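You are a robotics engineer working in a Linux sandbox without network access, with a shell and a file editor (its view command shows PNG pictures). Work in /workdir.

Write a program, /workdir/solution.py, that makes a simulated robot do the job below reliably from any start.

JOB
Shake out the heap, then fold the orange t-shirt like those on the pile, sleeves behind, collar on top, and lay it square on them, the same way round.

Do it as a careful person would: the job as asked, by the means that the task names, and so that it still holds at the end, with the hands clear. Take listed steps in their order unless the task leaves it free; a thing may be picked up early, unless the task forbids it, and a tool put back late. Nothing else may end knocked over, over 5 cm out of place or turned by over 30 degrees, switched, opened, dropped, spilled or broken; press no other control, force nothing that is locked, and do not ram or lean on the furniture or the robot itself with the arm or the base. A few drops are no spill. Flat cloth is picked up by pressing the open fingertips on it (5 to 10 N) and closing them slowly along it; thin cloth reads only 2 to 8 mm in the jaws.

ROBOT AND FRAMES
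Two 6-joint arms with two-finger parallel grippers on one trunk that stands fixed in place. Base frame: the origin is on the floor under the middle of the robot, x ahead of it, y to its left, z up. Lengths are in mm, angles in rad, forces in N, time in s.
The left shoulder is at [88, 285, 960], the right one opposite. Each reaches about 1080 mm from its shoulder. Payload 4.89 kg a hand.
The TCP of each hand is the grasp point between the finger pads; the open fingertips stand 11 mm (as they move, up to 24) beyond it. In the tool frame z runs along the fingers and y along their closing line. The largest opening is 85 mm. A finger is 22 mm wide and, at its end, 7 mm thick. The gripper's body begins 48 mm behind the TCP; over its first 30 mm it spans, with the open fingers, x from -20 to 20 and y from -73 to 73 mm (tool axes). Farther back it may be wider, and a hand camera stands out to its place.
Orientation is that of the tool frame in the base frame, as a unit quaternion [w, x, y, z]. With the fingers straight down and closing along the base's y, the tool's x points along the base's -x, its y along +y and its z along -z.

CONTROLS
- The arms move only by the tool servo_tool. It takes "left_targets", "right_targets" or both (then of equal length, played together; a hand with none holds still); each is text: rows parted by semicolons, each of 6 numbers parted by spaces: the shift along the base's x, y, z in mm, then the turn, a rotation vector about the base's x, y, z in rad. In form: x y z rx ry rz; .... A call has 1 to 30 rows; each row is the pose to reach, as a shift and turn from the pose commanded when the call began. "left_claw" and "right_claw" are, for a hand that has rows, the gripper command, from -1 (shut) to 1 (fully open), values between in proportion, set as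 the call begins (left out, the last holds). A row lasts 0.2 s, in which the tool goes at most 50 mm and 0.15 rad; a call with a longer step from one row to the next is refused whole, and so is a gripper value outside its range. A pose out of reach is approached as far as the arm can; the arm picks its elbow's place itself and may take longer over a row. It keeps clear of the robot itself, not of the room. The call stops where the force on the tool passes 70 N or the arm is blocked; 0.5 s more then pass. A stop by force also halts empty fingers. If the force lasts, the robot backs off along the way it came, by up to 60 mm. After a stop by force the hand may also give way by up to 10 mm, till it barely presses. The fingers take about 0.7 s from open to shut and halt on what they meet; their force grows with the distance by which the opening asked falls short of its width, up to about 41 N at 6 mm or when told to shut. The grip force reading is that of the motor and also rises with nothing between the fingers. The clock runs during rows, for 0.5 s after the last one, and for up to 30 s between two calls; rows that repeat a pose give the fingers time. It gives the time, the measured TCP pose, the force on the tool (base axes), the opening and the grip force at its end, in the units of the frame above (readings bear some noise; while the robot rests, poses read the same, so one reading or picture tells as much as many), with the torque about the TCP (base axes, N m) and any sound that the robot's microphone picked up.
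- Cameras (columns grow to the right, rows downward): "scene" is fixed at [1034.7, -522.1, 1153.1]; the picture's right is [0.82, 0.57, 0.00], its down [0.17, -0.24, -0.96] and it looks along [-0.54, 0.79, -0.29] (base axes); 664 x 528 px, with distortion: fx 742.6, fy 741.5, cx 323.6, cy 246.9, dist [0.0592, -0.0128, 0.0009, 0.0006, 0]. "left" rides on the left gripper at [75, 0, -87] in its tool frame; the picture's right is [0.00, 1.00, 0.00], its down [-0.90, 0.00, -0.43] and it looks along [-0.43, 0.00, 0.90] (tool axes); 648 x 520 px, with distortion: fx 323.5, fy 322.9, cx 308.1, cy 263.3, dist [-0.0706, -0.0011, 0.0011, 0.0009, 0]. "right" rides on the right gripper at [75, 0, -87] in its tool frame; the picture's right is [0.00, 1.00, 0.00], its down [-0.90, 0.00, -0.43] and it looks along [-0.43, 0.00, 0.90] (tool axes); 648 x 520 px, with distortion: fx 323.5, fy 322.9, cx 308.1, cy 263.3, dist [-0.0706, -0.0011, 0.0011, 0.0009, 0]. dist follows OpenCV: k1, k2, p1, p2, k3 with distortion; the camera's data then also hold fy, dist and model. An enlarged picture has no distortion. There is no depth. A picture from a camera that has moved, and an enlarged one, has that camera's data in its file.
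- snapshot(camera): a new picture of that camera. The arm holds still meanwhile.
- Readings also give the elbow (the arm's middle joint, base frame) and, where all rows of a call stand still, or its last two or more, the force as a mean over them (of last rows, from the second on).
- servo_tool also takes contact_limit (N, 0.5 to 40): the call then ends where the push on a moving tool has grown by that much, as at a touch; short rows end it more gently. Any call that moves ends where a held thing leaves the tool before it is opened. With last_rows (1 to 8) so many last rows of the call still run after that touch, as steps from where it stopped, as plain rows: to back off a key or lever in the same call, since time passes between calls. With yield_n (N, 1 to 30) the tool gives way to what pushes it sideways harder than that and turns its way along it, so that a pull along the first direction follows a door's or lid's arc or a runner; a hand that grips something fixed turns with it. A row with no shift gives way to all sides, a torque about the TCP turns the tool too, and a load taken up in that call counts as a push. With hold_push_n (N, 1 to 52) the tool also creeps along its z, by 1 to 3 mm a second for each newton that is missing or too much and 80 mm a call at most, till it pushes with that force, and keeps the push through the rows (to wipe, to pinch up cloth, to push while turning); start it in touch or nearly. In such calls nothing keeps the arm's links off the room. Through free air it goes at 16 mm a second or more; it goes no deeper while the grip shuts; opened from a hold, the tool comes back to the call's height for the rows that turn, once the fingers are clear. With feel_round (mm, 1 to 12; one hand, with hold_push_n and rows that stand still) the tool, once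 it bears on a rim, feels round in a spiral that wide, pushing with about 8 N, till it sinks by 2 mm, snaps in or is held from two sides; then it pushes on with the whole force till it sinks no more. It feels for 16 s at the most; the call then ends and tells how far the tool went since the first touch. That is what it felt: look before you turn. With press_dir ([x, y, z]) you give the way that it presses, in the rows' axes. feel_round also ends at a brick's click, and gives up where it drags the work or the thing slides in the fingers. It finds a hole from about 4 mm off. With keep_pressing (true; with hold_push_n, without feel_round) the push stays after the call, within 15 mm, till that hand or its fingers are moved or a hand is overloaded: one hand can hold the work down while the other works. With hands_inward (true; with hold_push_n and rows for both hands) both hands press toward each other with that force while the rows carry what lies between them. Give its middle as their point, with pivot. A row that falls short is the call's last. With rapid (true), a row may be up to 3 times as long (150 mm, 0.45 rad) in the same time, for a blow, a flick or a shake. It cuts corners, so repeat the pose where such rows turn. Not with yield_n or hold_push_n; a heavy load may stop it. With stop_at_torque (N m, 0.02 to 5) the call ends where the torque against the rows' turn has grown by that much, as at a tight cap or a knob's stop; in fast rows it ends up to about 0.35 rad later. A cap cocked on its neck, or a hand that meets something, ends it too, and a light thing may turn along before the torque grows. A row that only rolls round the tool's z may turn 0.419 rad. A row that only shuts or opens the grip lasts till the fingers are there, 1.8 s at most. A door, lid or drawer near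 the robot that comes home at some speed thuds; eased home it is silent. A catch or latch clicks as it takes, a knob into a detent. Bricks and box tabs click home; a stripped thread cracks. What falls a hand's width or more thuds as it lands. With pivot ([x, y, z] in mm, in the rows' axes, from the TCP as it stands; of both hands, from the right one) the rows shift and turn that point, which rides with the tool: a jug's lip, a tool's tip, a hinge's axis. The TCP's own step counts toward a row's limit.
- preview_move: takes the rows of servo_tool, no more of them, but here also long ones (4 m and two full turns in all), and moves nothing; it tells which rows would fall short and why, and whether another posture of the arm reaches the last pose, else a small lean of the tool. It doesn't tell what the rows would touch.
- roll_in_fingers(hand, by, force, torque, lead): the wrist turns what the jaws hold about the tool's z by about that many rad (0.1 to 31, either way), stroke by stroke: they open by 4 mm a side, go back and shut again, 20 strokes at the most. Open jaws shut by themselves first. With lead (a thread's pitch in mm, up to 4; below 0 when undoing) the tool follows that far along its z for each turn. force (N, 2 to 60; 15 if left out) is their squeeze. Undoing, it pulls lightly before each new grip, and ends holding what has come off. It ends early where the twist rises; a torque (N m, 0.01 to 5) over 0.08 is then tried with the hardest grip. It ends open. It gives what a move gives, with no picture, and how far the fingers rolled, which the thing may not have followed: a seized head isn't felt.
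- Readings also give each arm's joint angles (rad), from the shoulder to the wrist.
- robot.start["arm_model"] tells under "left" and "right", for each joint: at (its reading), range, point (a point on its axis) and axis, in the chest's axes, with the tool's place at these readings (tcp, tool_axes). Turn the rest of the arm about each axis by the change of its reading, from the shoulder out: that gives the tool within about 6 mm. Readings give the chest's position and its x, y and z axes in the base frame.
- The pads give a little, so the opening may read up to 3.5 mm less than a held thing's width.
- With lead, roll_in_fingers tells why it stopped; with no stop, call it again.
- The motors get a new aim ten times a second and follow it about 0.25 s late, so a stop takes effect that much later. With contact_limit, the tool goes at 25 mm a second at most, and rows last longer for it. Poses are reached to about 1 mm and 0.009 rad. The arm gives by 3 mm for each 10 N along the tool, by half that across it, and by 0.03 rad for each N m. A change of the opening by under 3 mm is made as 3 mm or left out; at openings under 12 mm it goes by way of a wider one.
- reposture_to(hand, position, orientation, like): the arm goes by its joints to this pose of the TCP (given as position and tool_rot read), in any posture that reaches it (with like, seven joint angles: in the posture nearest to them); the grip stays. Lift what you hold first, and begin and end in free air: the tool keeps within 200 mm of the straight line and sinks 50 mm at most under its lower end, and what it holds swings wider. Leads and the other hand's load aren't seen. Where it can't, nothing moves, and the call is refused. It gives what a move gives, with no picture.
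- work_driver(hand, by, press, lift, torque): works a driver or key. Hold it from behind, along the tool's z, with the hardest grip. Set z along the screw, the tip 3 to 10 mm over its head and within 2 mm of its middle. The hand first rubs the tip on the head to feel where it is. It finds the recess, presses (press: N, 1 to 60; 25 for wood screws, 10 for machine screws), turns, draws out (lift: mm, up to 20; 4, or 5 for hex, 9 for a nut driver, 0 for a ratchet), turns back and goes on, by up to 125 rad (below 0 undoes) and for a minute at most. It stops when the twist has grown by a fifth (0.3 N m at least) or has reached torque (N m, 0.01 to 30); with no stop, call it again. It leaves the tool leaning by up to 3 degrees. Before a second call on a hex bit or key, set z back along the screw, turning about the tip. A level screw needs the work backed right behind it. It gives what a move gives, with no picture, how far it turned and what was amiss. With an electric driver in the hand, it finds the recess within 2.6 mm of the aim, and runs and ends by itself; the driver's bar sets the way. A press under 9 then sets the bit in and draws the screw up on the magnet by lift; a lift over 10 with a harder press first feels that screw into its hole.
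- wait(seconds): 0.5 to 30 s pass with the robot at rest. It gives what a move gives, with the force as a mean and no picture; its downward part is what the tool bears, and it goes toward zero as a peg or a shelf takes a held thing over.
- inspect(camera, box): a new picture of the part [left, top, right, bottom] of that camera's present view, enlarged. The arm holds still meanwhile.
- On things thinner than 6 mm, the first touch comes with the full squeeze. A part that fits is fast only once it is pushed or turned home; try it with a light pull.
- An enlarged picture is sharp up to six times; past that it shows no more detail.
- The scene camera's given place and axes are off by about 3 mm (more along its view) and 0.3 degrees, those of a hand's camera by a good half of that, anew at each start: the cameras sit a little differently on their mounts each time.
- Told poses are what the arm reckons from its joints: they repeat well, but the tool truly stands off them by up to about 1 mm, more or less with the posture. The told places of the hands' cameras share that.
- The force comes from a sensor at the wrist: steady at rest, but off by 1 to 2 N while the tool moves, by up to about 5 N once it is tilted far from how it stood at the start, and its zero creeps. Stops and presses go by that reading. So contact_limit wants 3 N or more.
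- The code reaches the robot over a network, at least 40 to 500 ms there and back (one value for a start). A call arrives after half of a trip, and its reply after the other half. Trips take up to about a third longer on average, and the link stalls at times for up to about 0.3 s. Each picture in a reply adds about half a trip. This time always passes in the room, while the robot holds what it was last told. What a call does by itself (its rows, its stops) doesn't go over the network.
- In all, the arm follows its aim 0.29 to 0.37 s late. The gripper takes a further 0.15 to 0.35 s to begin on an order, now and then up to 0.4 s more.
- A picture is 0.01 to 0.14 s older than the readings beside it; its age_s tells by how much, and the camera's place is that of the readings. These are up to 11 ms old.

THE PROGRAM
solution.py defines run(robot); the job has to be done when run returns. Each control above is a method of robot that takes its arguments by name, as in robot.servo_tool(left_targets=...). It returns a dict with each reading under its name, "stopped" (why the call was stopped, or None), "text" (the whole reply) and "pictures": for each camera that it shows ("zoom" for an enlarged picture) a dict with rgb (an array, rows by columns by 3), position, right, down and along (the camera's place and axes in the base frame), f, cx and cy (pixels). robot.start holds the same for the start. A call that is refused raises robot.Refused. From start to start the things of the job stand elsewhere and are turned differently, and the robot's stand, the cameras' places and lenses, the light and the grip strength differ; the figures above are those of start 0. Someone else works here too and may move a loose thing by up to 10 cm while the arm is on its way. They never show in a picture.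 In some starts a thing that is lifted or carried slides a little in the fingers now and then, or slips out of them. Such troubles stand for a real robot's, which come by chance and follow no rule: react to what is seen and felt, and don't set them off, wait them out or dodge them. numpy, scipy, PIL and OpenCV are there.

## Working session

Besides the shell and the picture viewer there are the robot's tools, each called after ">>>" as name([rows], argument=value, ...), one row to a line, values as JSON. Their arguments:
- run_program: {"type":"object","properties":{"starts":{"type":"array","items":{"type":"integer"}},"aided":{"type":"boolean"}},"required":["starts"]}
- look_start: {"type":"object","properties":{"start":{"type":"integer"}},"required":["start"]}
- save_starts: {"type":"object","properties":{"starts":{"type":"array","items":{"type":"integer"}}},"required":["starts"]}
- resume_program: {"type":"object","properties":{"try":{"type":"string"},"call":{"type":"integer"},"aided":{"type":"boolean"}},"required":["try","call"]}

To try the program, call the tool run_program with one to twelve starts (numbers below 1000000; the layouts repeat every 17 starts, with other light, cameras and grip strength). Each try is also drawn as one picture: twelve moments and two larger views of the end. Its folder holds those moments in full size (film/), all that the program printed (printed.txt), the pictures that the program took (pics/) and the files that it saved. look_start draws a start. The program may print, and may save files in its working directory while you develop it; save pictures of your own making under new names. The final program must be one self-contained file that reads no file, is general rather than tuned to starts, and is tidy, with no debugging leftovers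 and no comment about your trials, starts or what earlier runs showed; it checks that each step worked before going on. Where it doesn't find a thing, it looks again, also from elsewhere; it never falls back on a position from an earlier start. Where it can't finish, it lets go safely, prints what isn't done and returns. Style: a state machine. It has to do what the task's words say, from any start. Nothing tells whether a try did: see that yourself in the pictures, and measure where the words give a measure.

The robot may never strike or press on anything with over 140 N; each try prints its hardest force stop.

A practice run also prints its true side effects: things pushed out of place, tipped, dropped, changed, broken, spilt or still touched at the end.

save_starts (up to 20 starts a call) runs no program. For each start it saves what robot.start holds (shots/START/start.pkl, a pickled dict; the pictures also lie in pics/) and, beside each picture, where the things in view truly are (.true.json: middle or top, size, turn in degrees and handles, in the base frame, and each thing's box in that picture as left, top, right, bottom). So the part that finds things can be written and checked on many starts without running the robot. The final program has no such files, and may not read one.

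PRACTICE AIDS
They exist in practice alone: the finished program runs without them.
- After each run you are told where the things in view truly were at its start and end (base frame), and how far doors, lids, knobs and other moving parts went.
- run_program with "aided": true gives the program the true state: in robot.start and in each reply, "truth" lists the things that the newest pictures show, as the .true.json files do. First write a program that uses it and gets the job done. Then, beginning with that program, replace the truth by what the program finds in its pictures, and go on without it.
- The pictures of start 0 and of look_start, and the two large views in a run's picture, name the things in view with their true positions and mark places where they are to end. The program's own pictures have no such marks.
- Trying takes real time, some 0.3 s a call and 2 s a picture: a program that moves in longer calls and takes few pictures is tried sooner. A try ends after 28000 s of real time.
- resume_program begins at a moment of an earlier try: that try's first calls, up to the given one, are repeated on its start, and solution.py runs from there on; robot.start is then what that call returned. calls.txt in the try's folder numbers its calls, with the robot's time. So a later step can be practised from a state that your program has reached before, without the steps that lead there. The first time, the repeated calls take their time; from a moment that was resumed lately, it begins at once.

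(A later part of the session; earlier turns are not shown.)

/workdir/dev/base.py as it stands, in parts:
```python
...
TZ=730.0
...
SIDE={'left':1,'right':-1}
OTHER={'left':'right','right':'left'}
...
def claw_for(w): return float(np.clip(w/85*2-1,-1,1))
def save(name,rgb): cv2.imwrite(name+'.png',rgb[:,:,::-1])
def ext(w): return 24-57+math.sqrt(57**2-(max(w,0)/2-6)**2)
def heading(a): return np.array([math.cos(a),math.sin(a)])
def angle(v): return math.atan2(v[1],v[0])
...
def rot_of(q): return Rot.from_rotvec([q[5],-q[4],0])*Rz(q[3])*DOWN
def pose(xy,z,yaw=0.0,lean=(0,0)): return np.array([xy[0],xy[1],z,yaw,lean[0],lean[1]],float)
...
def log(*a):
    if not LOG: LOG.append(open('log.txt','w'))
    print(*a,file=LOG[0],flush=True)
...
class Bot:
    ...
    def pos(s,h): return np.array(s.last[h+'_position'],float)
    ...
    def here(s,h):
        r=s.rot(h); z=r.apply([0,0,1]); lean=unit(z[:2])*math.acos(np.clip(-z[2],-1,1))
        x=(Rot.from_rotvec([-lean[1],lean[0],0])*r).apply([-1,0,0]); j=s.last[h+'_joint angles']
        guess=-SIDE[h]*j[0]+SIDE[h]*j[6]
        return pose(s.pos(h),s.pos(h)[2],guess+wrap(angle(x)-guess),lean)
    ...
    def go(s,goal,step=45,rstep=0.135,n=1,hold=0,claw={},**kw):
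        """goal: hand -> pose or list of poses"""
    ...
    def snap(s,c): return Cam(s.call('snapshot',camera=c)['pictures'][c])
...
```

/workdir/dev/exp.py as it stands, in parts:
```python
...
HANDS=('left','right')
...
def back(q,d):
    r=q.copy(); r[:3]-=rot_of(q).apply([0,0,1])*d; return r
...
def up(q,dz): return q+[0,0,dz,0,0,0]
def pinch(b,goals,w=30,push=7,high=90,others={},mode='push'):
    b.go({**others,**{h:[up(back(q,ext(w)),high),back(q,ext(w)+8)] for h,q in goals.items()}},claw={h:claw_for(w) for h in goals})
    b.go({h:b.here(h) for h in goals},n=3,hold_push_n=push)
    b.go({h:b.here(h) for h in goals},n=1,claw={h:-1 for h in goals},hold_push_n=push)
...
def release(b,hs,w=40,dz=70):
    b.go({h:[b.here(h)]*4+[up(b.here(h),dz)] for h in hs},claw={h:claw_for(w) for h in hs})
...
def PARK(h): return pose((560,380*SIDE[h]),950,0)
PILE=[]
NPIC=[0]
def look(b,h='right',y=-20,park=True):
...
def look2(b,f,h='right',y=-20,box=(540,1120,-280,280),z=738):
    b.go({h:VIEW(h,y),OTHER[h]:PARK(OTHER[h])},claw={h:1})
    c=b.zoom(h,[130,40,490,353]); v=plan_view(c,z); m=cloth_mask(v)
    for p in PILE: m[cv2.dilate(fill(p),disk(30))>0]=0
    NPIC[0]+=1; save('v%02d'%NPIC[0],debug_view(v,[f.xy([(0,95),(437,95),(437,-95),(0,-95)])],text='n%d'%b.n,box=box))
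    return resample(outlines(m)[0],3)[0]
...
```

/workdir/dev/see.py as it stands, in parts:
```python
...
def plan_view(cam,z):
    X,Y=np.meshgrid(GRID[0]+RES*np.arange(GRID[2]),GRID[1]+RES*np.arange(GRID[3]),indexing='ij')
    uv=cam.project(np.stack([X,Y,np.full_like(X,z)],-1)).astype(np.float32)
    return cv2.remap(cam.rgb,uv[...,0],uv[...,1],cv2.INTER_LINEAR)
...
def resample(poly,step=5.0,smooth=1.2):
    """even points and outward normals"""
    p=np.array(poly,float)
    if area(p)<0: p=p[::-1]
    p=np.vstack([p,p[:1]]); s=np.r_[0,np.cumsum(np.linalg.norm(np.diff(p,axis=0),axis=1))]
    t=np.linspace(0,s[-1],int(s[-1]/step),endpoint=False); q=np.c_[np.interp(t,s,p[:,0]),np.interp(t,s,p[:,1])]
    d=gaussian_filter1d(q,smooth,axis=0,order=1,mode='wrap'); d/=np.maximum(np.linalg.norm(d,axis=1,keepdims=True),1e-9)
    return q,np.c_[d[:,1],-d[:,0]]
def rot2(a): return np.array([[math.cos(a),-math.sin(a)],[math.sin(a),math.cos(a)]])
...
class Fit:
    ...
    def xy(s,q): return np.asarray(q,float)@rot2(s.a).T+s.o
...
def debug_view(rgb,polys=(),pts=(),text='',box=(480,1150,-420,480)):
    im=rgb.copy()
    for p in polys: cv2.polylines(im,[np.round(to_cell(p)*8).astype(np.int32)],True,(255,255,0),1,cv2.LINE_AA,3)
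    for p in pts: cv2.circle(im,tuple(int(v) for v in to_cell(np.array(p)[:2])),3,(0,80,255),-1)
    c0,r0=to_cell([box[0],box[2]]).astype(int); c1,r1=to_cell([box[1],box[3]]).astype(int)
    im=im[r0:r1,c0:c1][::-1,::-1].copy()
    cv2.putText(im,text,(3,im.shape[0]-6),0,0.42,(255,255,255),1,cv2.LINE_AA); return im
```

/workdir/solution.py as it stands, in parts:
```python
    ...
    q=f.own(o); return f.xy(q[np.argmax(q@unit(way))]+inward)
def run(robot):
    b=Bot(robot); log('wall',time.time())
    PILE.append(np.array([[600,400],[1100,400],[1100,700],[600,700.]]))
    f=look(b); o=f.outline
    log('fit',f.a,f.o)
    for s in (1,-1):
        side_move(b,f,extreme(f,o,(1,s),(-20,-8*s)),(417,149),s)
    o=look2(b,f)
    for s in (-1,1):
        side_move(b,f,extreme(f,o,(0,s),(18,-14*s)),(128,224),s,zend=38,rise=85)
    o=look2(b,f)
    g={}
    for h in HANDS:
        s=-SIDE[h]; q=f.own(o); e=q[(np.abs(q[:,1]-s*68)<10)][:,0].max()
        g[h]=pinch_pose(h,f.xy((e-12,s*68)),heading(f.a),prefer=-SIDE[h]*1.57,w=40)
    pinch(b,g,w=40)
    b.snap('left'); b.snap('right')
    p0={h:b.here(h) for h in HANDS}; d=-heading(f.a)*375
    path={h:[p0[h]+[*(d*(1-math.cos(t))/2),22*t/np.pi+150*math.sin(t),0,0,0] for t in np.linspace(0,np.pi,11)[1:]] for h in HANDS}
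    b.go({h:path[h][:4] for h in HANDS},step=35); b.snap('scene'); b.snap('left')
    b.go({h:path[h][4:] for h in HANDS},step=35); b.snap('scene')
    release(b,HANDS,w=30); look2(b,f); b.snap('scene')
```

View /workdir/tmp/a.png

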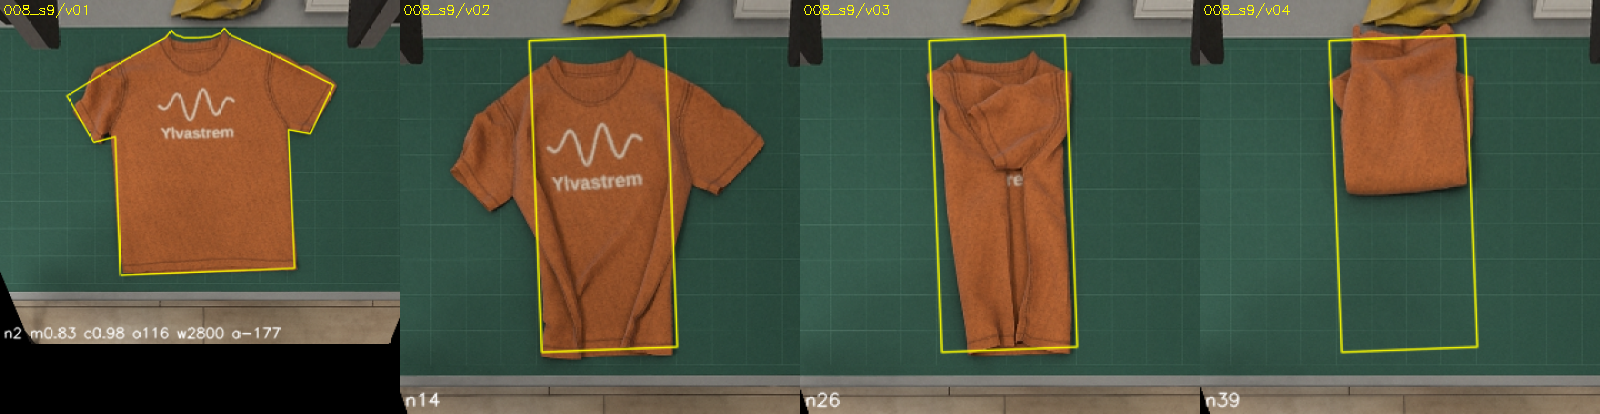

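```bash
cd /workdir && cat dev/base.py dev/see.py
```

```text
import time, math, pickle, os, json
import numpy as np, cv2
from scipy.spatial.transform import Rotation as Rot

TZ=730.0
UP=np.array([0,0,1.0])
BASE={'left':np.array([60,420,960.]),'right':np.array([60,-420,960.])}
SIDE={'left':1,'right':-1}
OTHER={'left':'right','right':'left'}
def unit(v):
    v=np.asarray(v,float); return v/max(np.linalg.norm(v),1e-9)
def qrot(q): return Rot.from_quat([q[1],q[2],q[3],q[0]])
DOWN=qrot([0,0,1,0])
def Rz(a): return Rot.from_rotvec([0,0,a])
def Ry(a): return Rot.from_rotvec([0,a,0])
def Rx(a): return Rot.from_rotvec([a,0,0])
def tool(yaw=0.0,tilt=0.0): return Rz(yaw)*Ry(-tilt)*DOWN
def P(xy,z): return np.array([xy[0],xy[1],z],float)
def wrap(a): return (a+np.pi)%(2*np.pi)-np.pi
def bearing(h,p): return math.atan2(p[1]-BASE[h][1],p[0]-BASE[h][0])
def slack(h,p,r):
    """mm of reach left"""
    m=r.as_matrix(); w=np.array(p)-242*m[:,2]-BASE[h]; d=math.hypot(w[0],w[1])
    if d<200: return -1
    phi=math.atan2(w[1],w[0])+SIDE[h]*math.asin(134/d)
    er=np.array([math.cos(phi),math.sin(phi),0]); et=np.array([-er[1],er[0],0])
    w1=w-100*unit(np.cross(m[:,2],et))
    return 817-math.hypot(w1@er,w1[2])
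class Cam:
    def __init__(s,p):
        s.rgb=p['rgb']; s.c=np.array(p['position'],float); s.R=np.array([p['right'],p['down'],p['along']],float)
        s.K=np.array([[p['f'],0,p['cx']],[0,p.get('fy',p['f']),p['cy']],[0,0,1]]); s.d=np.array(p.get('dist',np.zeros(5)),float)
    def project(s,X):
        q=(np.asarray(X,float)-s.c)@s.R.T; z=np.maximum(q[...,2],1e-3); x=q[...,0]/z; y=q[...,1]/z
        r2=np.minimum(x*x+y*y,3.0); k1,k2,p1,p2,k3=s.d; k=1+r2*(k1+r2*(k2+r2*k3))
        u=x*k+2*p1*x*y+p2*(r2+2*x*x); v=y*k+p1*(r2+2*y*y)+2*p2*x*y
        return np.stack([u*s.K[0,0]+s.K[0,2],v*s.K[1,1]+s.K[1,2]],-1)
    def ray(s,uv):
        n=cv2.undistortPoints(np.array(uv,float).reshape(-1,1,2),s.K,s.d).reshape(-1,2)
        return np.c_[n,np.ones(len(n))]@s.R
    def hit(s,uv,z=TZ):
        d=s.ray(uv); return s.c+d*((z-s.c[2])/d[:,2:3])
def ortho(cam,x0=400,x1=1150,y0=-600,y1=750,res=1.5,z=TZ+2):
    xs=np.arange(x1,x0,-res); ys=np.arange(y1,y0,-res)
    X,Y=np.meshgrid(xs,ys,indexing='ij'); uv=cam.project(np.stack([X,Y,np.full_like(X,z)],-1)).astype(np.float32)
    return cv2.remap(cam.rgb,uv[...,0],uv[...,1],cv2.INTER_LINEAR)
def orange(rgb):
    f=cv2.GaussianBlur(rgb,(3,3),0).astype(np.float32); r,g,b=f[...,0],f[...,1],f[...,2]
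    return (r>1.35*g+3)&(r>1.7*b)&(r>25)
def loadpic(path):
    d=json.load(open(path[:-4]+'.json')); d['rgb']=cv2.imread(path)[:,:,::-1].copy(); return Cam(d)

def claw_for(w): return float(np.clip(w/85*2-1,-1,1))
def save(name,rgb): cv2.imwrite(name+'.png',rgb[:,:,::-1])
def ext(w): return 24-57+math.sqrt(57**2-(max(w,0)/2-6)**2)
def heading(a): return np.array([math.cos(a),math.sin(a)])
def angle(v): return math.atan2(v[1],v[0])
def perp(v): return np.array([-v[1],v[0]])
# pose: x,y,z,yaw,lean_x,lean_y
def rot_of(q): return Rot.from_rotvec([q[5],-q[4],0])*Rz(q[3])*DOWN
def pose(xy,z,yaw=0.0,lean=(0,0)): return np.array([xy[0],xy[1],z,yaw,lean[0],lean[1]],float)
def reachable(h,q,margin=8,way=None,most=1.6):
    """q, leaned outward as far as needed"""
    way=heading(bearing(h,q)) if way is None else way
    for a in np.arange(0,most,0.02):
        r=np.array(q,float); r[4:]+=a*way
        if slack(h,r[:3],rot_of(r))>margin: return r
    return None
LOG=[]
def log(*a):
    if not LOG: LOG.append(open('log.txt','w'))
    print(*a,file=LOG[0],flush=True)
def I(v): return np.round(v).astype(int).tolist()
class Bot:
    def __init__(s,robot):
        s.r=robot; s.last=robot.start; s.t0=time.time(); s.n=0; s.truth=None
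    def pos(s,h): return np.array(s.last[h+'_position'],float)
    def rot(s,h): return qrot(s.last[h+'_tool_rot'])
    def width(s,h): return s.last[h+'_grip_width']
    def force(s,h): return np.array(s.last[h+'_contact_force'],float)
    def here(s,h):
        r=s.rot(h); z=r.apply([0,0,1]); lean=unit(z[:2])*math.acos(np.clip(-z[2],-1,1))
        x=(Rot.from_rotvec([-lean[1],lean[0],0])*r).apply([-1,0,0]); j=s.last[h+'_joint angles']
        guess=-SIDE[h]*j[0]+SIDE[h]*j[6]
        return pose(s.pos(h),s.pos(h)[2],guess+wrap(angle(x)-guess),lean)
    def call(s,name,**kw):
        t=time.time(); r=getattr(s.r,name)(**kw); s.n+=1
        if 'left_position' in r:
            s.last=r
            log(s.n,name[:5],'real %.0f'%(time.time()-s.t0),'t',r.get('time_s'),(r.get('stopped') or '')[:90],
              *['%s %s y%.2f l%.2f F%s w%s'%(h[0].upper(),I(s.pos(h)),s.here(h)[3],np.linalg.norm(s.here(h)[4:]),r[h+'_contact_force'],r[h+'_grip_width']) for h in('left','right') if h+'_targets' in kw or name!='servo_tool'])
            extra=[l for l in r['text'].split('\n') if not l.startswith(('left','right','chest','time_s'))]
            if extra: log('   text',' | '.join(extra)[:300])
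        for t in r.get('truth') or []:
            if t['name']=='orange t-shirt' and r.get('pictures'):
                s.truth=t; log('   truth',{k:(I(t[k]) if k!='lies_open' else t[k]) for k in t if k not in('name','box','corners')})
        return r
    def play(s,paths,claw={},**kw):
        N=max(len(p) for p in paths.values())
        for i in range(0,N,30):
            a={}
            for h,ps in paths.items():
                ps=(list(ps)+[ps[-1]]*N)[:N][i:i+30]; p0,r0=s.pos(h),s.rot(h)
                a[h+'_targets']=';'.join(' '.join('%.4f'%v for v in [*(q[:3]-p0),*((rot_of(q)*r0.inv()).as_rotvec())]) for q in ps)
                if h in claw: a[h+'_claw']=claw[h]
            r=s.call('servo_tool',**a,**kw)
            if r['stopped']: break
        return r
    def go(s,goal,step=45,rstep=0.135,n=1,hold=0,claw={},**kw):
        """goal: hand -> pose or list of poses"""
        goal={h:(g if isinstance(g,list) else [g]) for h,g in goal.items()}
        for h,g in goal.items():
            for k,q in enumerate(g):
                r=reachable(h,q,4)
                if r is None: log('UNREACHABLE',h,I(q[:3]))
                else: g[k]=r
        K=max(len(g) for g in goal.values()); goal={h:[s.here(h)]+g+[g[-1]]*(K-len(g)) for h,g in goal.items()}
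        paths={h:[] for h in goal}; steps=step if isinstance(step,list) else [step]*K
        for k in range(K):
            N=n
            for h,g in goal.items():
                d=g[k+1]-g[k]; N=max(N,math.ceil(np.linalg.norm(d[:3])/steps[k]),math.ceil(np.linalg.norm(d[3:])/rstep))
            while True:
                seg={h:[g[k]+(g[k+1]-g[k])*j/N for j in range(N+1)] for h,g in goal.items()}
                if max((rot_of(b)*rot_of(a).inv()).magnitude() for q in seg.values() for a,b in zip(q,q[1:]))<rstep*1.05: break
                N+=1
            for h in goal: paths[h]+=seg[h][1:]
        for h in paths: paths[h]+=[paths[h][-1]]*hold
        return s.play(paths,claw,**kw)
    def snap(s,c): return Cam(s.call('snapshot',camera=c)['pictures'][c])
    def zoom(s,c,box): return Cam(s.call('inspect',camera=c,box=[int(v) for v in box])['pictures']['zoom'])
from scipy.spatial import cKDTree
from scipy.ndimage import gaussian_filter1d
RES=2.0
GRID=(250.0,-750.0,500,850)   # x0,y0,nx,ny
def to_cell(xy): return (np.asarray(xy,float)[...,::-1]-[GRID[1],GRID[0]])/RES
def to_xy(cr): return np.asarray(cr,float)[...,::-1]*RES+[GRID[0],GRID[1]]
def plan_view(cam,z):
    X,Y=np.meshgrid(GRID[0]+RES*np.arange(GRID[2]),GRID[1]+RES*np.arange(GRID[3]),indexing='ij')
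    uv=cam.project(np.stack([X,Y,np.full_like(X,z)],-1)).astype(np.float32)
    return cv2.remap(cam.rgb,uv[...,0],uv[...,1],cv2.INTER_LINEAR)
def fill(poly):
    m=np.zeros(GRID[2:],np.uint8); cv2.fillPoly(m,[np.round(to_cell(poly)*8).astype(np.int32)],1,shift=3); return m
def disk(mm):
    n=2*int(round(mm/RES))+1; return cv2.getStructuringElement(cv2.MORPH_ELLIPSE,(n,n))
def cloth_mask(rgb):
    f=cv2.GaussianBlur(rgb,(3,3),0).astype(np.float32)+4; r,g,b=f[...,0],f[...,1],f[...,2]
    core=(r>1.6*g)&(g>1.12*b)&(r>45)
    core=cv2.morphologyEx(core.astype(np.uint8),cv2.MORPH_OPEN,disk(2))
    rim=(cv2.dilate(core,disk(4))>0)&(r>1.3*g)
    return cv2.morphologyEx(((core>0)|rim).astype(np.uint8),cv2.MORPH_CLOSE,disk(4))
def outlines(mask,least=4000):
    cs,_=cv2.findContours(mask,cv2.RETR_EXTERNAL,cv2.CHAIN_APPROX_NONE)
    return [to_xy(c[:,0]) for c in sorted(cs,key=cv2.contourArea,reverse=True) if cv2.contourArea(c)*RES**2>least]
def area(p): return 0.5*float(np.sum(p[:,0]*np.roll(p[:,1],-1)-p[:,1]*np.roll(p[:,0],-1)))
def resample(poly,step=5.0,smooth=1.2):
    """even points and outward normals"""
    p=np.array(poly,float)
    if area(p)<0: p=p[::-1]
    p=np.vstack([p,p[:1]]); s=np.r_[0,np.cumsum(np.linalg.norm(np.diff(p,axis=0),axis=1))]
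    t=np.linspace(0,s[-1],int(s[-1]/step),endpoint=False); q=np.c_[np.interp(t,s,p[:,0]),np.interp(t,s,p[:,1])]
    d=gaussian_filter1d(q,smooth,axis=0,order=1,mode='wrap'); d/=np.maximum(np.linalg.norm(d,axis=1,keepdims=True),1e-9)
    return q,np.c_[d[:,1],-d[:,0]]
def rot2(a): return np.array([[math.cos(a),-math.sin(a)],[math.sin(a),math.cos(a)]])
# shirt frame: first axis from collar to hem, second across
HALF=np.array([(15,0),(14,25),(8,40),(0,48),(12,58),(47,128),(110,240),(196,195),(187,156),(437,157)],float)
SHAPE=np.vstack([HALF,(HALF*[1,-1])[:0:-1]])
EDGE,EDGE_N=resample(SHAPE)
class Fit:
    def __init__(s,a,o): s.a=a; s.o=np.array(o,float)
    def xy(s,q): return np.asarray(q,float)@rot2(s.a).T+s.o
    def own(s,p): return (np.asarray(p,float)-s.o)@rot2(s.a)
def refine(f,pts,nrm,E,EN,gates=(25,18,12,10,8,8)):
    tree=cKDTree(np.c_[E,EN*25])
    for gate in gates:
        q=f.own(pts); n=nrm@rot2(f.a); _,j=tree.query(np.c_[q,n*25])
        ok=(np.linalg.norm(q-E[j],axis=1)<gate)&(np.sum(n*EN[j],1)>0.8)
        if ok.sum()<8: break
        e,m=E[j[ok]],EN[j[ok]]; c=e.mean(0); d=e-c
        A=np.c_[m,(d[:,0]*m[:,1]-d[:,1]*m[:,0])/100]; r=np.sum((q[ok]-e)*m,1)
        x=np.linalg.solve(A.T@A+0.5*np.eye(3),A.T@r)
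        cw=f.xy(c+x[:2]); a=f.a+x[2]/100; f=Fit(a,cw-rot2(a)@c)
    return f
def fit_shirt(outline):
    pts,nrm=resample(outline); an=np.arctan2(nrm[:,1],nrm[:,0]); en=np.arctan2(EDGE_N[:,1],EDGE_N[:,0])
    mid=pts.mean(0); cands=[]
    for a in np.arange(0,2*np.pi,np.pi/30):
        i,j=np.nonzero(np.abs(wrap(an[::2,None]-en[None]-a))<0.25)
        v=pts[::2][i]-(EDGE[j]-[220,0])@rot2(a).T-mid
        h=np.histogram2d(v[:,0],v[:,1],bins=50,range=[[-200,200]]*2)[0]; h=cv2.GaussianBlur(h,(0,0),0.9)
        k=np.unravel_index(h.argmax(),h.shape)
        cands.append((h.max(),a,mid+np.array(k)*8-196-rot2(a)@[220,0]))
    cands.sort(key=lambda c:-c[0]); mask=fill(outline); best=None
    tree=cKDTree(np.c_[pts,nrm*15])
    for _,a,o in cands[:24]:
        f=refine(Fit(a,o),pts,nrm,EDGE,EDGE_N)
        f.gap=tree.query(np.c_[f.xy(EDGE),EDGE_N@rot2(f.a).T*15])[0]
        shape=fill(f.xy(SHAPE))
        f.outside=float(np.sum(mask>cv2.dilate(shape,disk(8))))*RES**2
        f.cover=float(np.sum(mask&shape))/shape.sum()
        f.match=float(np.mean(np.exp(-(f.gap/12)**2)))
        f.score=f.match-f.outside/60000
        if best is None or f.score>best.score: best=f
    best.outline=pts
    return best
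def confirmed(f,q,radius=45,tol=14):
    near=np.linalg.norm(EDGE-q,axis=1)<radius
    return float(np.mean(f.gap[near]<tol))
def debug_view(rgb,polys=(),pts=(),text='',box=(480,1150,-420,480)):
    im=rgb.copy()
    for p in polys: cv2.polylines(im,[np.round(to_cell(p)*8).astype(np.int32)],True,(255,255,0),1,cv2.LINE_AA,3)
    for p in pts: cv2.circle(im,tuple(int(v) for v in to_cell(np.array(p)[:2])),3,(0,80,255),-1)
    c0,r0=to_cell([box[0],box[2]]).astype(int); c1,r1=to_cell([box[1],box[3]]).astype(int)
    im=im[r0:r1,c0:c1][::-1,::-1].copy()
    cv2.putText(im,text,(3,im.shape[0]-6),0,0.42,(255,255,255),1,cv2.LINE_AA); return im
```

```bash
cd /workdir && cat dev/exp.py; echo ------; python3 - <<'E'
s=open('/workdir/solution.py').read()
i=s.find('def run(')
print(s[i:])
E
cat tmp/show.py
```

```text
START=int(os.getcwd().split('start')[-1].split('_')[0]) if 'start' in os.getcwd() else 0
HANDS=('left','right')
def jaw_yaw(h,xy,closing,prefer=None):
    a=angle(closing)-np.pi/2; ref=bearing(h,xy) if prefer is None else prefer
    return ref+wrap(2*(a-ref))/2
def back(q,d):
    r=q.copy(); r[:3]-=rot_of(q).apply([0,0,1])*d; return r
def pinch_pose(h,xy,closing,prefer=None,w=30):
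    """fingertips at xy on the table"""
    yaw=jaw_yaw(h,xy,closing,prefer); out=heading(bearing(h,xy))
    for k in np.linspace(0,1,6):
        y=yaw+k*wrap(2*(bearing(h,xy)-yaw))/2; way=heading(y)*np.sign(heading(y)@out)
        for a in np.arange(0,0.25+0.4*k,0.02):
            q=pose(xy,TZ,y,a*way); t=back(q,ext(w))
            if slack(h,t[:3],rot_of(t))>8: return q
    log('no pinch pose',h,I(xy)); return q
def up(q,dz): return q+[0,0,dz,0,0,0]
def pinch(b,goals,w=30,push=7,high=90,others={},mode='push'):
    b.go({**others,**{h:[up(back(q,ext(w)),high),back(q,ext(w)+8)] for h,q in goals.items()}},claw={h:claw_for(w) for h in goals})
    b.go({h:b.here(h) for h in goals},n=3,hold_push_n=push)
    b.go({h:b.here(h) for h in goals},n=1,claw={h:-1 for h in goals},hold_push_n=push)
def shake(b,hs,amp=110,n=2):
    b.play({h:[up(b.here(h),-amp)]*2+[b.here(h)]*2 for h in hs}|{},rapid=True) if n==1 else b.play({h:([up(b.here(h),-amp)]*2+[b.here(h)]*2)*n for h in hs},rapid=True)
def release(b,hs,w=40,dz=70):
    b.go({h:[b.here(h)]*4+[up(b.here(h),dz)] for h in hs},claw={h:claw_for(w) for h in hs})
def VIEW(h,y=0): return pose((640,y),1200,0,(0.13,0))
def PARK(h): return pose((560,380*SIDE[h]),950,0)
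PILE=[]
NPIC=[0]
def look(b,h='right',y=-20,park=True):
    g={h:VIEW(h,y)}
    if park: g[OTHER[h]]=PARK(OTHER[h])
    b.go(g,claw={h:1})
    c=b.zoom(h,[90,0,530,353]); v=plan_view(c,734); m=cloth_mask(v)
    for p in PILE: m[cv2.dilate(fill(p),disk(30))>0]=0
    o=outlines(m)[0]; f=fit_shirt(o); f.view=v
    hsv=cv2.cvtColor(v,cv2.COLOR_RGB2HSV); ins=cv2.erode(fill(o),disk(8))>0
    f.white=float(np.sum(ins&(hsv[...,1]<0.6*np.median(hsv[...,1][ins]))&(hsv[...,2]>np.median(hsv[...,2][ins]))))*4
    txt='n%d m%.2f c%.2f o%d w%d a%d'%(b.n,f.match,f.cover,f.outside,f.white,math.degrees(wrap(f.a))); log('look',txt,I(f.o))
    NPIC[0]+=1; save('v%02d'%NPIC[0],debug_view(v,[f.xy(SHAPE)],text=txt,box=(500,1120,-360,360)))
    return f
def set_pile(t):
    for p in t:
        if p['name'].startswith('folded'):
            PILE.append(np.array(p['centre'][:2])+np.array([[1,1],[1,-1],[-1,-1],[-1,1]])*[95,115]@rot2(math.radians(p['yaw'])).T)
def pair(mid,a,D,z,yaws):
    """left hand lies to the left of heading a"""
    return {h:pose(np.array(mid)+SIDE[h]*D/2*perp(heading(a)),z,a+yaws[h]) for h in HANDS}
def seq(*ps): return {h:[p[h] for p in ps] for h in ps[0]}
def lay2(b,end,a,way,L,start=None,stretch=60,zend=38,do_shake=True):
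    """both hands hold; end: middle of the hands at the end; a: heading square to the hands' line; way: +1 along a, -1 against"""
    pl,pr=b.pos('left')[:2],b.pos('right')[:2]; D=np.linalg.norm(pl-pr); a0=angle(pl-pr)-np.pi/2; m0=(pl+pr)/2
    yaws={h:b.here(h)[3]-a0 for h in HANDS}; top=TZ+L+60
    air=np.array([740,0.])
    b.go(seq(pair(m0*0.7+air*0.3,a0,D,TZ+170,yaws),pair(air,a,D,top,yaws)),step=40)
    b.go(pair(air,a,D+stretch,top,yaws),contact_limit=3)
    D=np.linalg.norm(b.pos('left')-b.pos('right'))-6; log('D',D,b.width('left'),b.width('right'))
    if do_shake: shake(b,HANDS)
    end=np.array(end,float); st=end-way*heading(a)*(L+30) if start is None else np.array(start,float)
    b.go(seq(pair(st,a,D,top,yaws)),step=40,hold=2)
    b.go(seq(pair(st+way*heading(a)*20,a,D,TZ+L-10,yaws),pair(end-way*heading(a)*30,a,D,TZ+zend+25,yaws),pair(end,a,D,TZ+zend,yaws)),step=35)
    release(b,HANDS)
def edge_point(f,q,inset=8):
    """outline point nearest to the template's point q, and the outward normal"""
    p=f.xy(q); pts,n=resample(f.outline,smooth=3); i=np.argmin(np.linalg.norm(pts-p,axis=1)); return pts[i]-n[i]*inset,n[i]
def diag(b,robot):
    t=[t for t in robot.start['truth'] if t['name']=='orange t-shirt'][0]; set_pile(robot.start['truth'])
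    c=np.array(t['centre'][:2]); k=np.array(t['own_corners'][3][:2]); g=k+unit(c-k)*5
    pinch(b,{'left':pinch_pose('left',g,c-k)},w=40,high=140)
    y=b.here('left')[3]
    b.go({'left':[pose(g,900,y),pose((720,60),1220,-0.4),pose((720,-220),1200,-0.5,(0.4,-0.4))],'right':pose((500,-480),1000)})
    b.go({'left':[pose((720,-200),1140,-0.5),pose((720,200),775,-0.3)]},step=40)
    f=look(b,'right',-120,park=False)
    o=f.outline; tip=o[np.argmax(np.linalg.norm(o-b.pos('left')[:2],axis=1))]; d=unit(o[np.linalg.norm(o-tip,axis=1)<50].mean(0)-tip)
    pinch(b,{'right':pinch_pose('right',tip+d*20,perp(d))},w=40)
    lay2(b,(625,0),0,-1,290,do_shake=False)
    return look(b)
def fold1(b,h,p,n,to,w=30,rise=None,zend=34,push=7):
    q=pinch_pose(h,p,n,w=w); pinch(b,{h:q},w=w,push=push,others={OTHER[h]:PARK(OTHER[h])})
    d=np.linalg.norm(to-p); rise=0.42*d if rise is None else rise; z0=b.pos(h)[2]
    path=[pose(p+(to-p)*(1-math.cos(t))/2,z0+(TZ+zend-z0)*t/np.pi+rise*math.sin(t),q[3],q[4:]) for t in np.linspace(0,np.pi,9)[1:]]
    b.go({h:path},step=30); release(b,[h],w=w)
def nearer(*ps): return min(HANDS,key=lambda h:max(np.linalg.norm(np.array(p)-BASE[h][:2]) for p in ps))
def look2(b,f,h='right',y=-20,box=(540,1120,-280,280),z=738):
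    b.go({h:VIEW(h,y),OTHER[h]:PARK(OTHER[h])},claw={h:1})
    c=b.zoom(h,[130,40,490,353]); v=plan_view(c,z); m=cloth_mask(v)
    for p in PILE: m[cv2.dilate(fill(p),disk(30))>0]=0
    NPIC[0]+=1; save('v%02d'%NPIC[0],debug_view(v,[f.xy([(0,95),(437,95),(437,-95),(0,-95)])],text='n%d'%b.n,box=box))
    return resample(outlines(m)[0],3)[0]
def side_move(b,f,p,q,s,F=92,**kw):
    to=f.xy([q[0],s*(2*F-q[1])]); fold1(b,nearer(p,to),p,f.xy([0,s])-f.o,to,**kw)
def extreme(f,o,way,inward):
    q=f.own(o); return f.xy(q[np.argmax(q@unit(way))]+inward)
------
def run(robot):
    b=Bot(robot); log('wall',time.time())
    PILE.append(np.array([[600,400],[1100,400],[1100,700],[600,700.]]))
    f=look(b); o=f.outline
    log('fit',f.a,f.o)
    for s in (1,-1):
        side_move(b,f,extreme(f,o,(1,s),(-20,-8*s)),(417,149),s)
    o=look2(b,f)
    for s in (-1,1):
        side_move(b,f,extreme(f,o,(0,s),(18,-14*s)),(128,224),s,zend=38,rise=85)
    o=look2(b,f)
    g={}
    for h in HANDS:
        s=-SIDE[h]; q=f.own(o); e=q[(np.abs(q[:,1]-s*68)<10)][:,0].max()
        g[h]=pinch_pose(h,f.xy((e-12,s*68)),heading(f.a),prefer=-SIDE[h]*1.57,w=40)
    pinch(b,g,w=40)
    b.snap('left'); b.snap('right')
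    p0={h:b.here(h) for h in HANDS}; d=-heading(f.a)*375
    path={h:[p0[h]+[*(d*(1-math.cos(t))/2),22*t/np.pi+150*math.sin(t),0,0,0] for t in np.linspace(0,np.pi,11)[1:]] for h in HANDS}
    b.go({h:path[h][:4] for h in HANDS},step=35); b.snap('scene'); b.snap('left')
    b.go({h:path[h][4:] for h in HANDS},step=35); b.snap('scene')
    release(b,HANDS,w=30); look2(b,f); b.snap('scene')

import sys,cv2,numpy as np,glob
# usage: show.py cols width files...
cols=int(sys.argv[1]); W=int(sys.argv[2]); ims=[]
for f in sys.argv[3:]:
    rot=f.startswith('r:'); f=f[2:] if rot else f
    for g in sorted(glob.glob(f)):
        a=cv2.imread(g)
        if rot: a=a[::-1,::-1].copy()
        a=cv2.resize(a,(W,int(W*a.shape[0]/a.shape[1])),interpolation=cv2.INTER_AREA)
        cv2.putText(a,g.replace('runs/','').replace('pics/','').replace('.png','').replace('start','s'),(3,14),0,0.45,(0,255,255),1); ims.append(a)
H=max(a.shape[0] for a in ims); ims=[np.pad(a,((0,H-a.shape[0]),(0,0),(0,0))) for a in ims]
while len(ims)%cols: ims.append(np.zeros_like(ims[0]))
cv2.imwrite('tmp/a.png',np.vstack([np.hstack(ims[i:i+cols]) for i in range(0,len(ims),cols)]))
```

```bash
cd /workdir && tail -5 runs/008_start9/calls.txt | cut -c1-200; head -3 runs/008_start9/calls.txt | cut -c1-200; python3 - <<'E'
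import json,glob
for s in range(17):
    t=json.load(open(glob.glob(f'shots/{s}/pics/*left.true.json')[0]))
    t=t if isinstance(t,list) else t.get('things',t)
    t2=json.load(open(glob.glob(f'shots/{s}/pics/*scene.true.json')[0]))
    t2=t2 if isinstance(t2,list) else t2.get('things',t2)
    print(s,[(p['name'][:22],[round(v) for v in p['centre']],p.get('yaw')) for p in t2 if 'fold' in p['name']])
print(t2)
E
python3 tmp/show.py 3 530 'runs/008_start9/pics/*3[0-9]*.png' 'runs/008_start9/pics/*4[0-9]*.png'; ls runs/008_start9/pics
```

```text
64 171.9 s snapshot
65 175.0 s servo_tool
66 178.6 s servo_tool
67 179.1 s inspect
68 179.7 s snapshot
1 2.9 s servo_tool
2 4.5 s servo_tool
3 10.6 s servo_tool
0 [('folded orange t-shirt', [872, 374, 761], -88.0), ('folded orange t-shirt', [883, 368, 740], -91.0)]
1 []
2 [('folded orange t-shirt', [807, 433, 761], -72.0), ('folded orange t-shirt', [821, 433, 740], -75.0)]
3 [('folded orange t-shirt', [552, 276, 761], 0.0), ('folded orange t-shirt', [561, 286, 740], -2.0)]
4 [('folded orange t-shirt', [898, 483, 761], -65.0), ('folded orange t-shirt', [910, 478, 740], -67.0)]
5 [('folded orange t-shirt', [861, 427, 761], -86.0), ('folded orange t-shirt', [875, 422, 740], -88.0)]
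6 [('folded orange t-shirt', [527, 359, 761], 10.0), ('folded orange t-shirt', [527, 373, 740], 7.0)]
7 [('folded orange t-shirt', [854, 571, 761], -122.0), ('folded orange t-shirt', [856, 564, 740], -125.0)]
8 [('folded orange t-shirt', [889, 365, 761], -80.0), ('folded orange t-shirt', [902, 366, 740], -83.0)]
9 [('folded orange t-shirt', [788, 544, 761], -87.0), ('folded orange t-shirt', [799, 538, 740], -90.0)]
10 []
11 [('folded orange t-shirt', [869, 441, 761], -65.0)]
12 [('folded orange t-shirt', [752, 379, 761], -98.0), ('folded orange t-shirt', [761, 364, 740], -101.0)]
13 []
14 [('folded orange t-shirt', [784, 580, 761], -85.0), ('folded orange t-shirt', [798, 576, 740], -88.0)]
15 [('folded orange t-shirt', [850, 516, 761], -76.0), ('folded orange t-shirt', [863, 518, 740], -78.0)]
16 [('folded orange t-shirt', [772, 463, 761], -72.0), ('folded orange t-shirt', [785, 463, 740], -74.0)]
[{'name': 'orange t-shirt', 'centre': [765.0, 200.0, 762.0], 'corners': [[740.0, 320.0, 733.0], [693.0, 288.0, 734.0], [760.0, 73.0, 738.0], [837.0, 120.0, 732.0]], 'top_z': 841.0, 'own_corners': [[690.0, 228.0, 731.0], [760.0, 206.0, 731.0], [770.0, 90.0, 731.0], [746.0, 293.0, 731.0]], 'lies_open': 0.2, 'neck': [832.0, 145.0, 735.0], 'box': [397, 327, 541, 487]}, {'name': 'folded orange t-shirt', 'centre': [772.0, 463.0, 761.0], 'size': [189.0, 229.0, 21.0], 'yaw': -72.0, 'tilt': 0, 'foot_top_z': [751.0, 772.0], 'box': [441, 275, 608, 346]}, {'name': 'folded orange t-shirt', 'centre': [785.0, 463.0, 740.0], 'size': [189.0, 229.0, 21.0], 'yaw': -74.0, 'tilt': 0, 'foot_top_z': [728.0, 752.0], 'box': [446, 307, 611, 363]}]
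042_zoom.json
042_zoom.png
044_zoom.json
044_zoom.png
061_zoom.json
061_zoom.png
077_zoom.json
077_zoom.png
082_left.json
082_left.png
083_right.json
083_right.png
085_scene.json
085_scene.png
086_left.json
086_left.png
088_scene.json
088_scene.png
091_zoom.json
091_zoom.png
092_scene.json
092_scene.png
```

View /workdir/tmp/a.png

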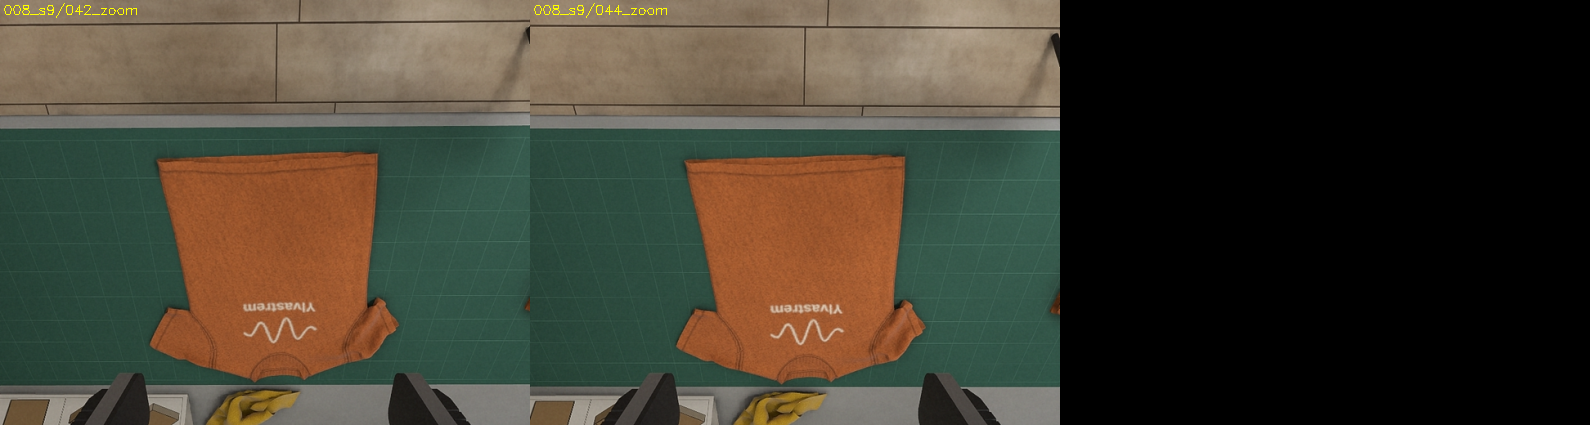

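```bash
cd /workdir && python3 tmp/show.py 3 530 'runs/008_start9/pics/08*.png' 'runs/008_start9/pics/092*.png'
```

```text
(no output)
```

View /workdir/tmp/a.png

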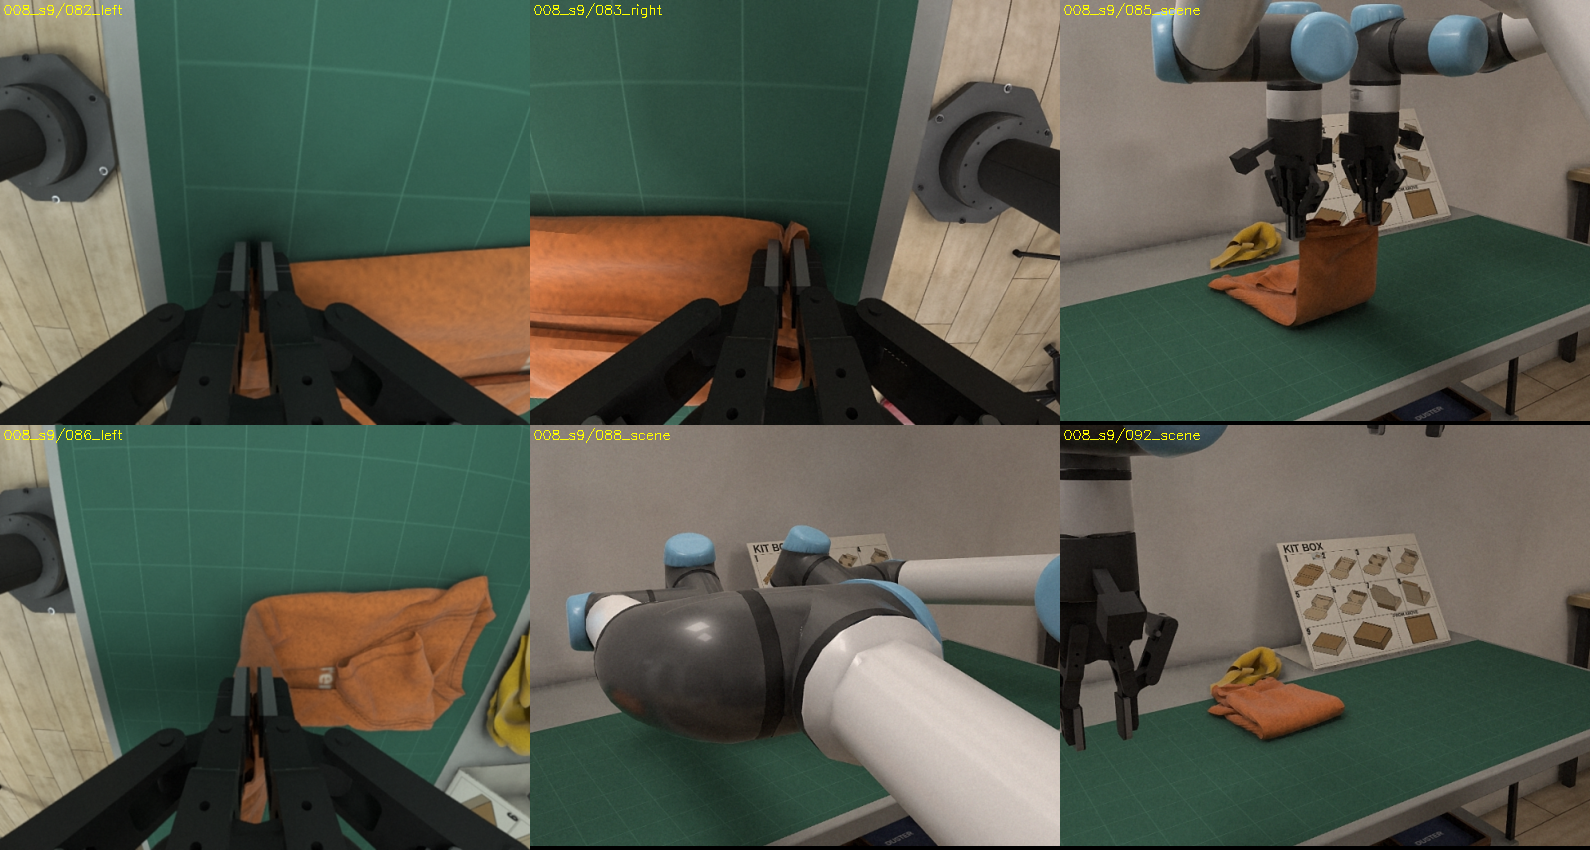

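```bash
cd /workdir && cat > dev/exp2.py <<'E'
def tips(h,xy,yaw,lean=(0,0),z=TZ): return pose(xy,z,yaw,lean)
def shut_tcp(q): return back(q,24)
def arc(q,d,rise,dz,n=8,turn=(0,0),upto=np.pi):
    return [shut_tcp(q+[*(np.array(d)*(1-math.cos(t))/2),dz*t/np.pi+rise*math.sin(t),0,*(np.array(turn)*t/np.pi)]) for t in np.linspace(0,upto,n+1)[1:]]
def on_edge(f,o,q,inset):
    p=f.xy(q); pts,n=resample(o,3,smooth=4); i=np.argmin(np.linalg.norm(pts-p,axis=1)); return pts[i]-n[i]*inset
def side2(b,f,o,s,F=95,w=26):
    across=f.xy((0,s))-f.o; far='left' if across[1]>0 else 'right'; near=OTHER[far]; u=-heading(f.a); yaw=angle(u)
    p={far:on_edge(f,o,(140,s*225),12),near:on_edge(f,o,(415,s*157),8)}
    to={far:f.xy((140,s*(2*F-213))),near:f.xy((415,s*(2*F-149)))}
    q={far:tips(far,p[far],yaw,0.3*u),near:tips(near,p[near],yaw,0.25*u)}
    pinch(b,q,w=w,high=70)
    path={h:arc(q[h],to[h]-p[h],0.40*np.linalg.norm(to[h]-p[h]),10 if h==near else 16) for h in HANDS}
    b.go(path,step=25); b.snap('scene'); release(b,HANDS,w=30,dz=60)
def half2(b,f,o,endat=40,w=30,lat=72):
    q={}; own=f.own(o); u=-heading(f.a); d={}
    for h in HANDS:
        s=-SIDE[h]; e=own[(np.abs(own[:,1]-s*lat)<10)][:,0].max()
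        q[h]=tips(h,f.xy((e-8,s*lat)),angle(u)-SIDE[h]*np.pi/2); d[h]=u*(e-8-endat-22)
    pinch(b,q,w=w,high=70)
    b.go({h:arc(q[h],d[h],150,26,10,turn=0.45*u) for h in HANDS},step=35)
    release(b,HANDS,w=30,dz=60)
def scoop_pose(edge,u,yaw,l,w,depth,z=TZ+1):
    """TCP pose with the lower fingertip on the table, depth beyond the edge"""
    q=pose(edge+u*depth,z,yaw,l*u); zt=rot_of(q).apply([0,0,1]); n=np.r_[u*math.cos(l),math.sin(l)]
    q[:3]+=-ext(w)*zt+(w/2+7)*n; return q
def side_view(b,target,frm=(560,-150,1000)):
    d=np.array(target)-frm; a=angle(d); l=math.atan2(np.linalg.norm(d[:2]),-d[2])
    return pose(frm[:2],frm[2],a,(l-0.1)*heading(a))
def look_pile(b,c,a):
    b.go({'left':pose(np.array(c)+[-10,0],1020,0,(0,0))},claw={'left':1})
    cam=b.snap('left'); v=plan_view(cam,785); box=np.array(c)+np.array([[1,1],[1,-1],[-1,-1],[-1,1]])*[114.5,94.5]@rot2(a).T
    NPIC[0]+=1; save('v%02d'%NPIC[0],debug_view(v,[box],text='n%d'%b.n,box=(c[0]-200,c[0]+200,c[1]-200,c[1]+200)))
def carry(b,edge,u,c,a,l=0.3,w=50,depth=-8,slide=0,L=235,lend=0.8):
    h='left'; y0=angle(u)-np.pi/2; q=scoop_pose(edge,u,y0,l,w,depth); q0=scoop_pose(edge,u,y0,l,w,depth-slide)
    b.go({h:[up(q0,80),up(q0,6)],'right':PARK('right')},claw={h:claw_for(w)})
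    b.go({h:up(q0,-8)},contact_limit=3); dz=b.pos(h)[2]-q0[2]; log('dz',dz)
    if slide: b.go({h:up(q,dz+1.0)},step=10); b.snap('left')
    b.go({h:b.here(h)},n=1,claw={h:-1}); b.snap('left')
    v=heading(a); c=np.array(c); g=b.here(h); top=772+L+45
    b.go({h:[pose(g[:2]+u*25,g[2]+70,y0,g[4:]*0.7),pose(edge+u*110,TZ+L-20,y0),pose(edge+u*150,top,y0)]},step=30)
    b.snap('scene'); y1=a+np.pi/2
    b.go({h:pose(c+v*120,top,y1),'right':side_view(b,(*(c+v*120),900),(620,60,1000))},step=35,hold=2)
    b.snap('right'); b.snap('scene')
    e=c-v*(114.5-12)
    b.go({h:[shut_tcp(pose(c+v*100,772+L-35,y1)),shut_tcp(pose(c+v*30,772+140,y1,0.3*lend*v))]},step=25); b.snap('right')
    b.go({h:[shut_tcp(pose(e+v*35,772+50,y1,0.7*lend*v)),shut_tcp(pose(e+v*10,772+16,y1,lend*v))]},step=25); b.snap('right')
    g=b.here(h); b.go({h:[g]*3+[g+[*(-v*50),10,0,0,0],g+[*(-v*70),80,0,0,0]]},claw={h:claw_for(26)}); b.snap('right'); b.snap('scene')
    look_pile(b,c,a)
E
cat > dev/run.py <<'E'
def run(robot):
    b=Bot(robot); log('wall',time.time())
    PILE.append(np.array([[600,400],[1100,400],[1100,700],[600,700.]]))
    f=look(b); o=f.outline
    log('fit',f.a,f.o)
    for s in (1,-1):
        side2(b,f,o,s); o=look2(b,f)
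    half2(b,f,o); o=look2(b,f,z=750); b.snap('scene')
    own=f.own(o); e=own[np.abs(own[:,1])<15][:,0].max(); m=own[np.abs(own[:,0]-e+30)<10][:,1]; edge=f.xy((e,(m.max()+m.min())/2)); log('edge',edge,m.max()-m.min())
    carry(b,edge,-heading(f.a),(788,544),math.radians(3))
E
cat dev/base.py dev/see.py dev/exp.py dev/exp2.py dev/run.py > solution.py; python3 -c "import solution"
```

```text
(no output)
```

>>> resume_program(try="005_start9", call=28, aided=true)

```text
start 9: the program ran to its end; ended at 188 s after 44 calls; force stops 0; side effects: none; picture: runs/009_start9/film.png
truly, at the start (base frame, mm): orange t-shirt middle [863.0, 207.0, 762.0], its own corners (two of the hem, then the upper outer ends) [[789.0, 235.0, 731.0], [859.0, 213.0, 731.0], [869.0, 97.0, 731.0], [844.0, 300.0, 731.0]], the middle of its top edge [931.0, 153.0, 735.0], 21% lying open; folded orange t-shirt middle [788.0, 544.0, 761.0], turned -87.0 degrees; folded orange t-shirt middle [799.0, 538.0, 740.0], turned -90.0 degrees
truly, at the end (base frame, mm): orange t-shirt middle [791.0, 543.0, 792.0], its own corners (two of the hem, then the upper outer ends) [[839.0, 496.0, 773.0], [862.0, 604.0, 773.0], [815.0, 546.0, 805.0], [823.0, 555.0, 790.0]], the middle of its top edge [867.0, 554.0, 773.0], 26% lying open; folded orange t-shirt middle [788.0, 544.0, 761.0], turned -87.0 degrees; folded orange t-shirt middle [799.0, 538.0, 740.0], turned -90.0 degrees
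```

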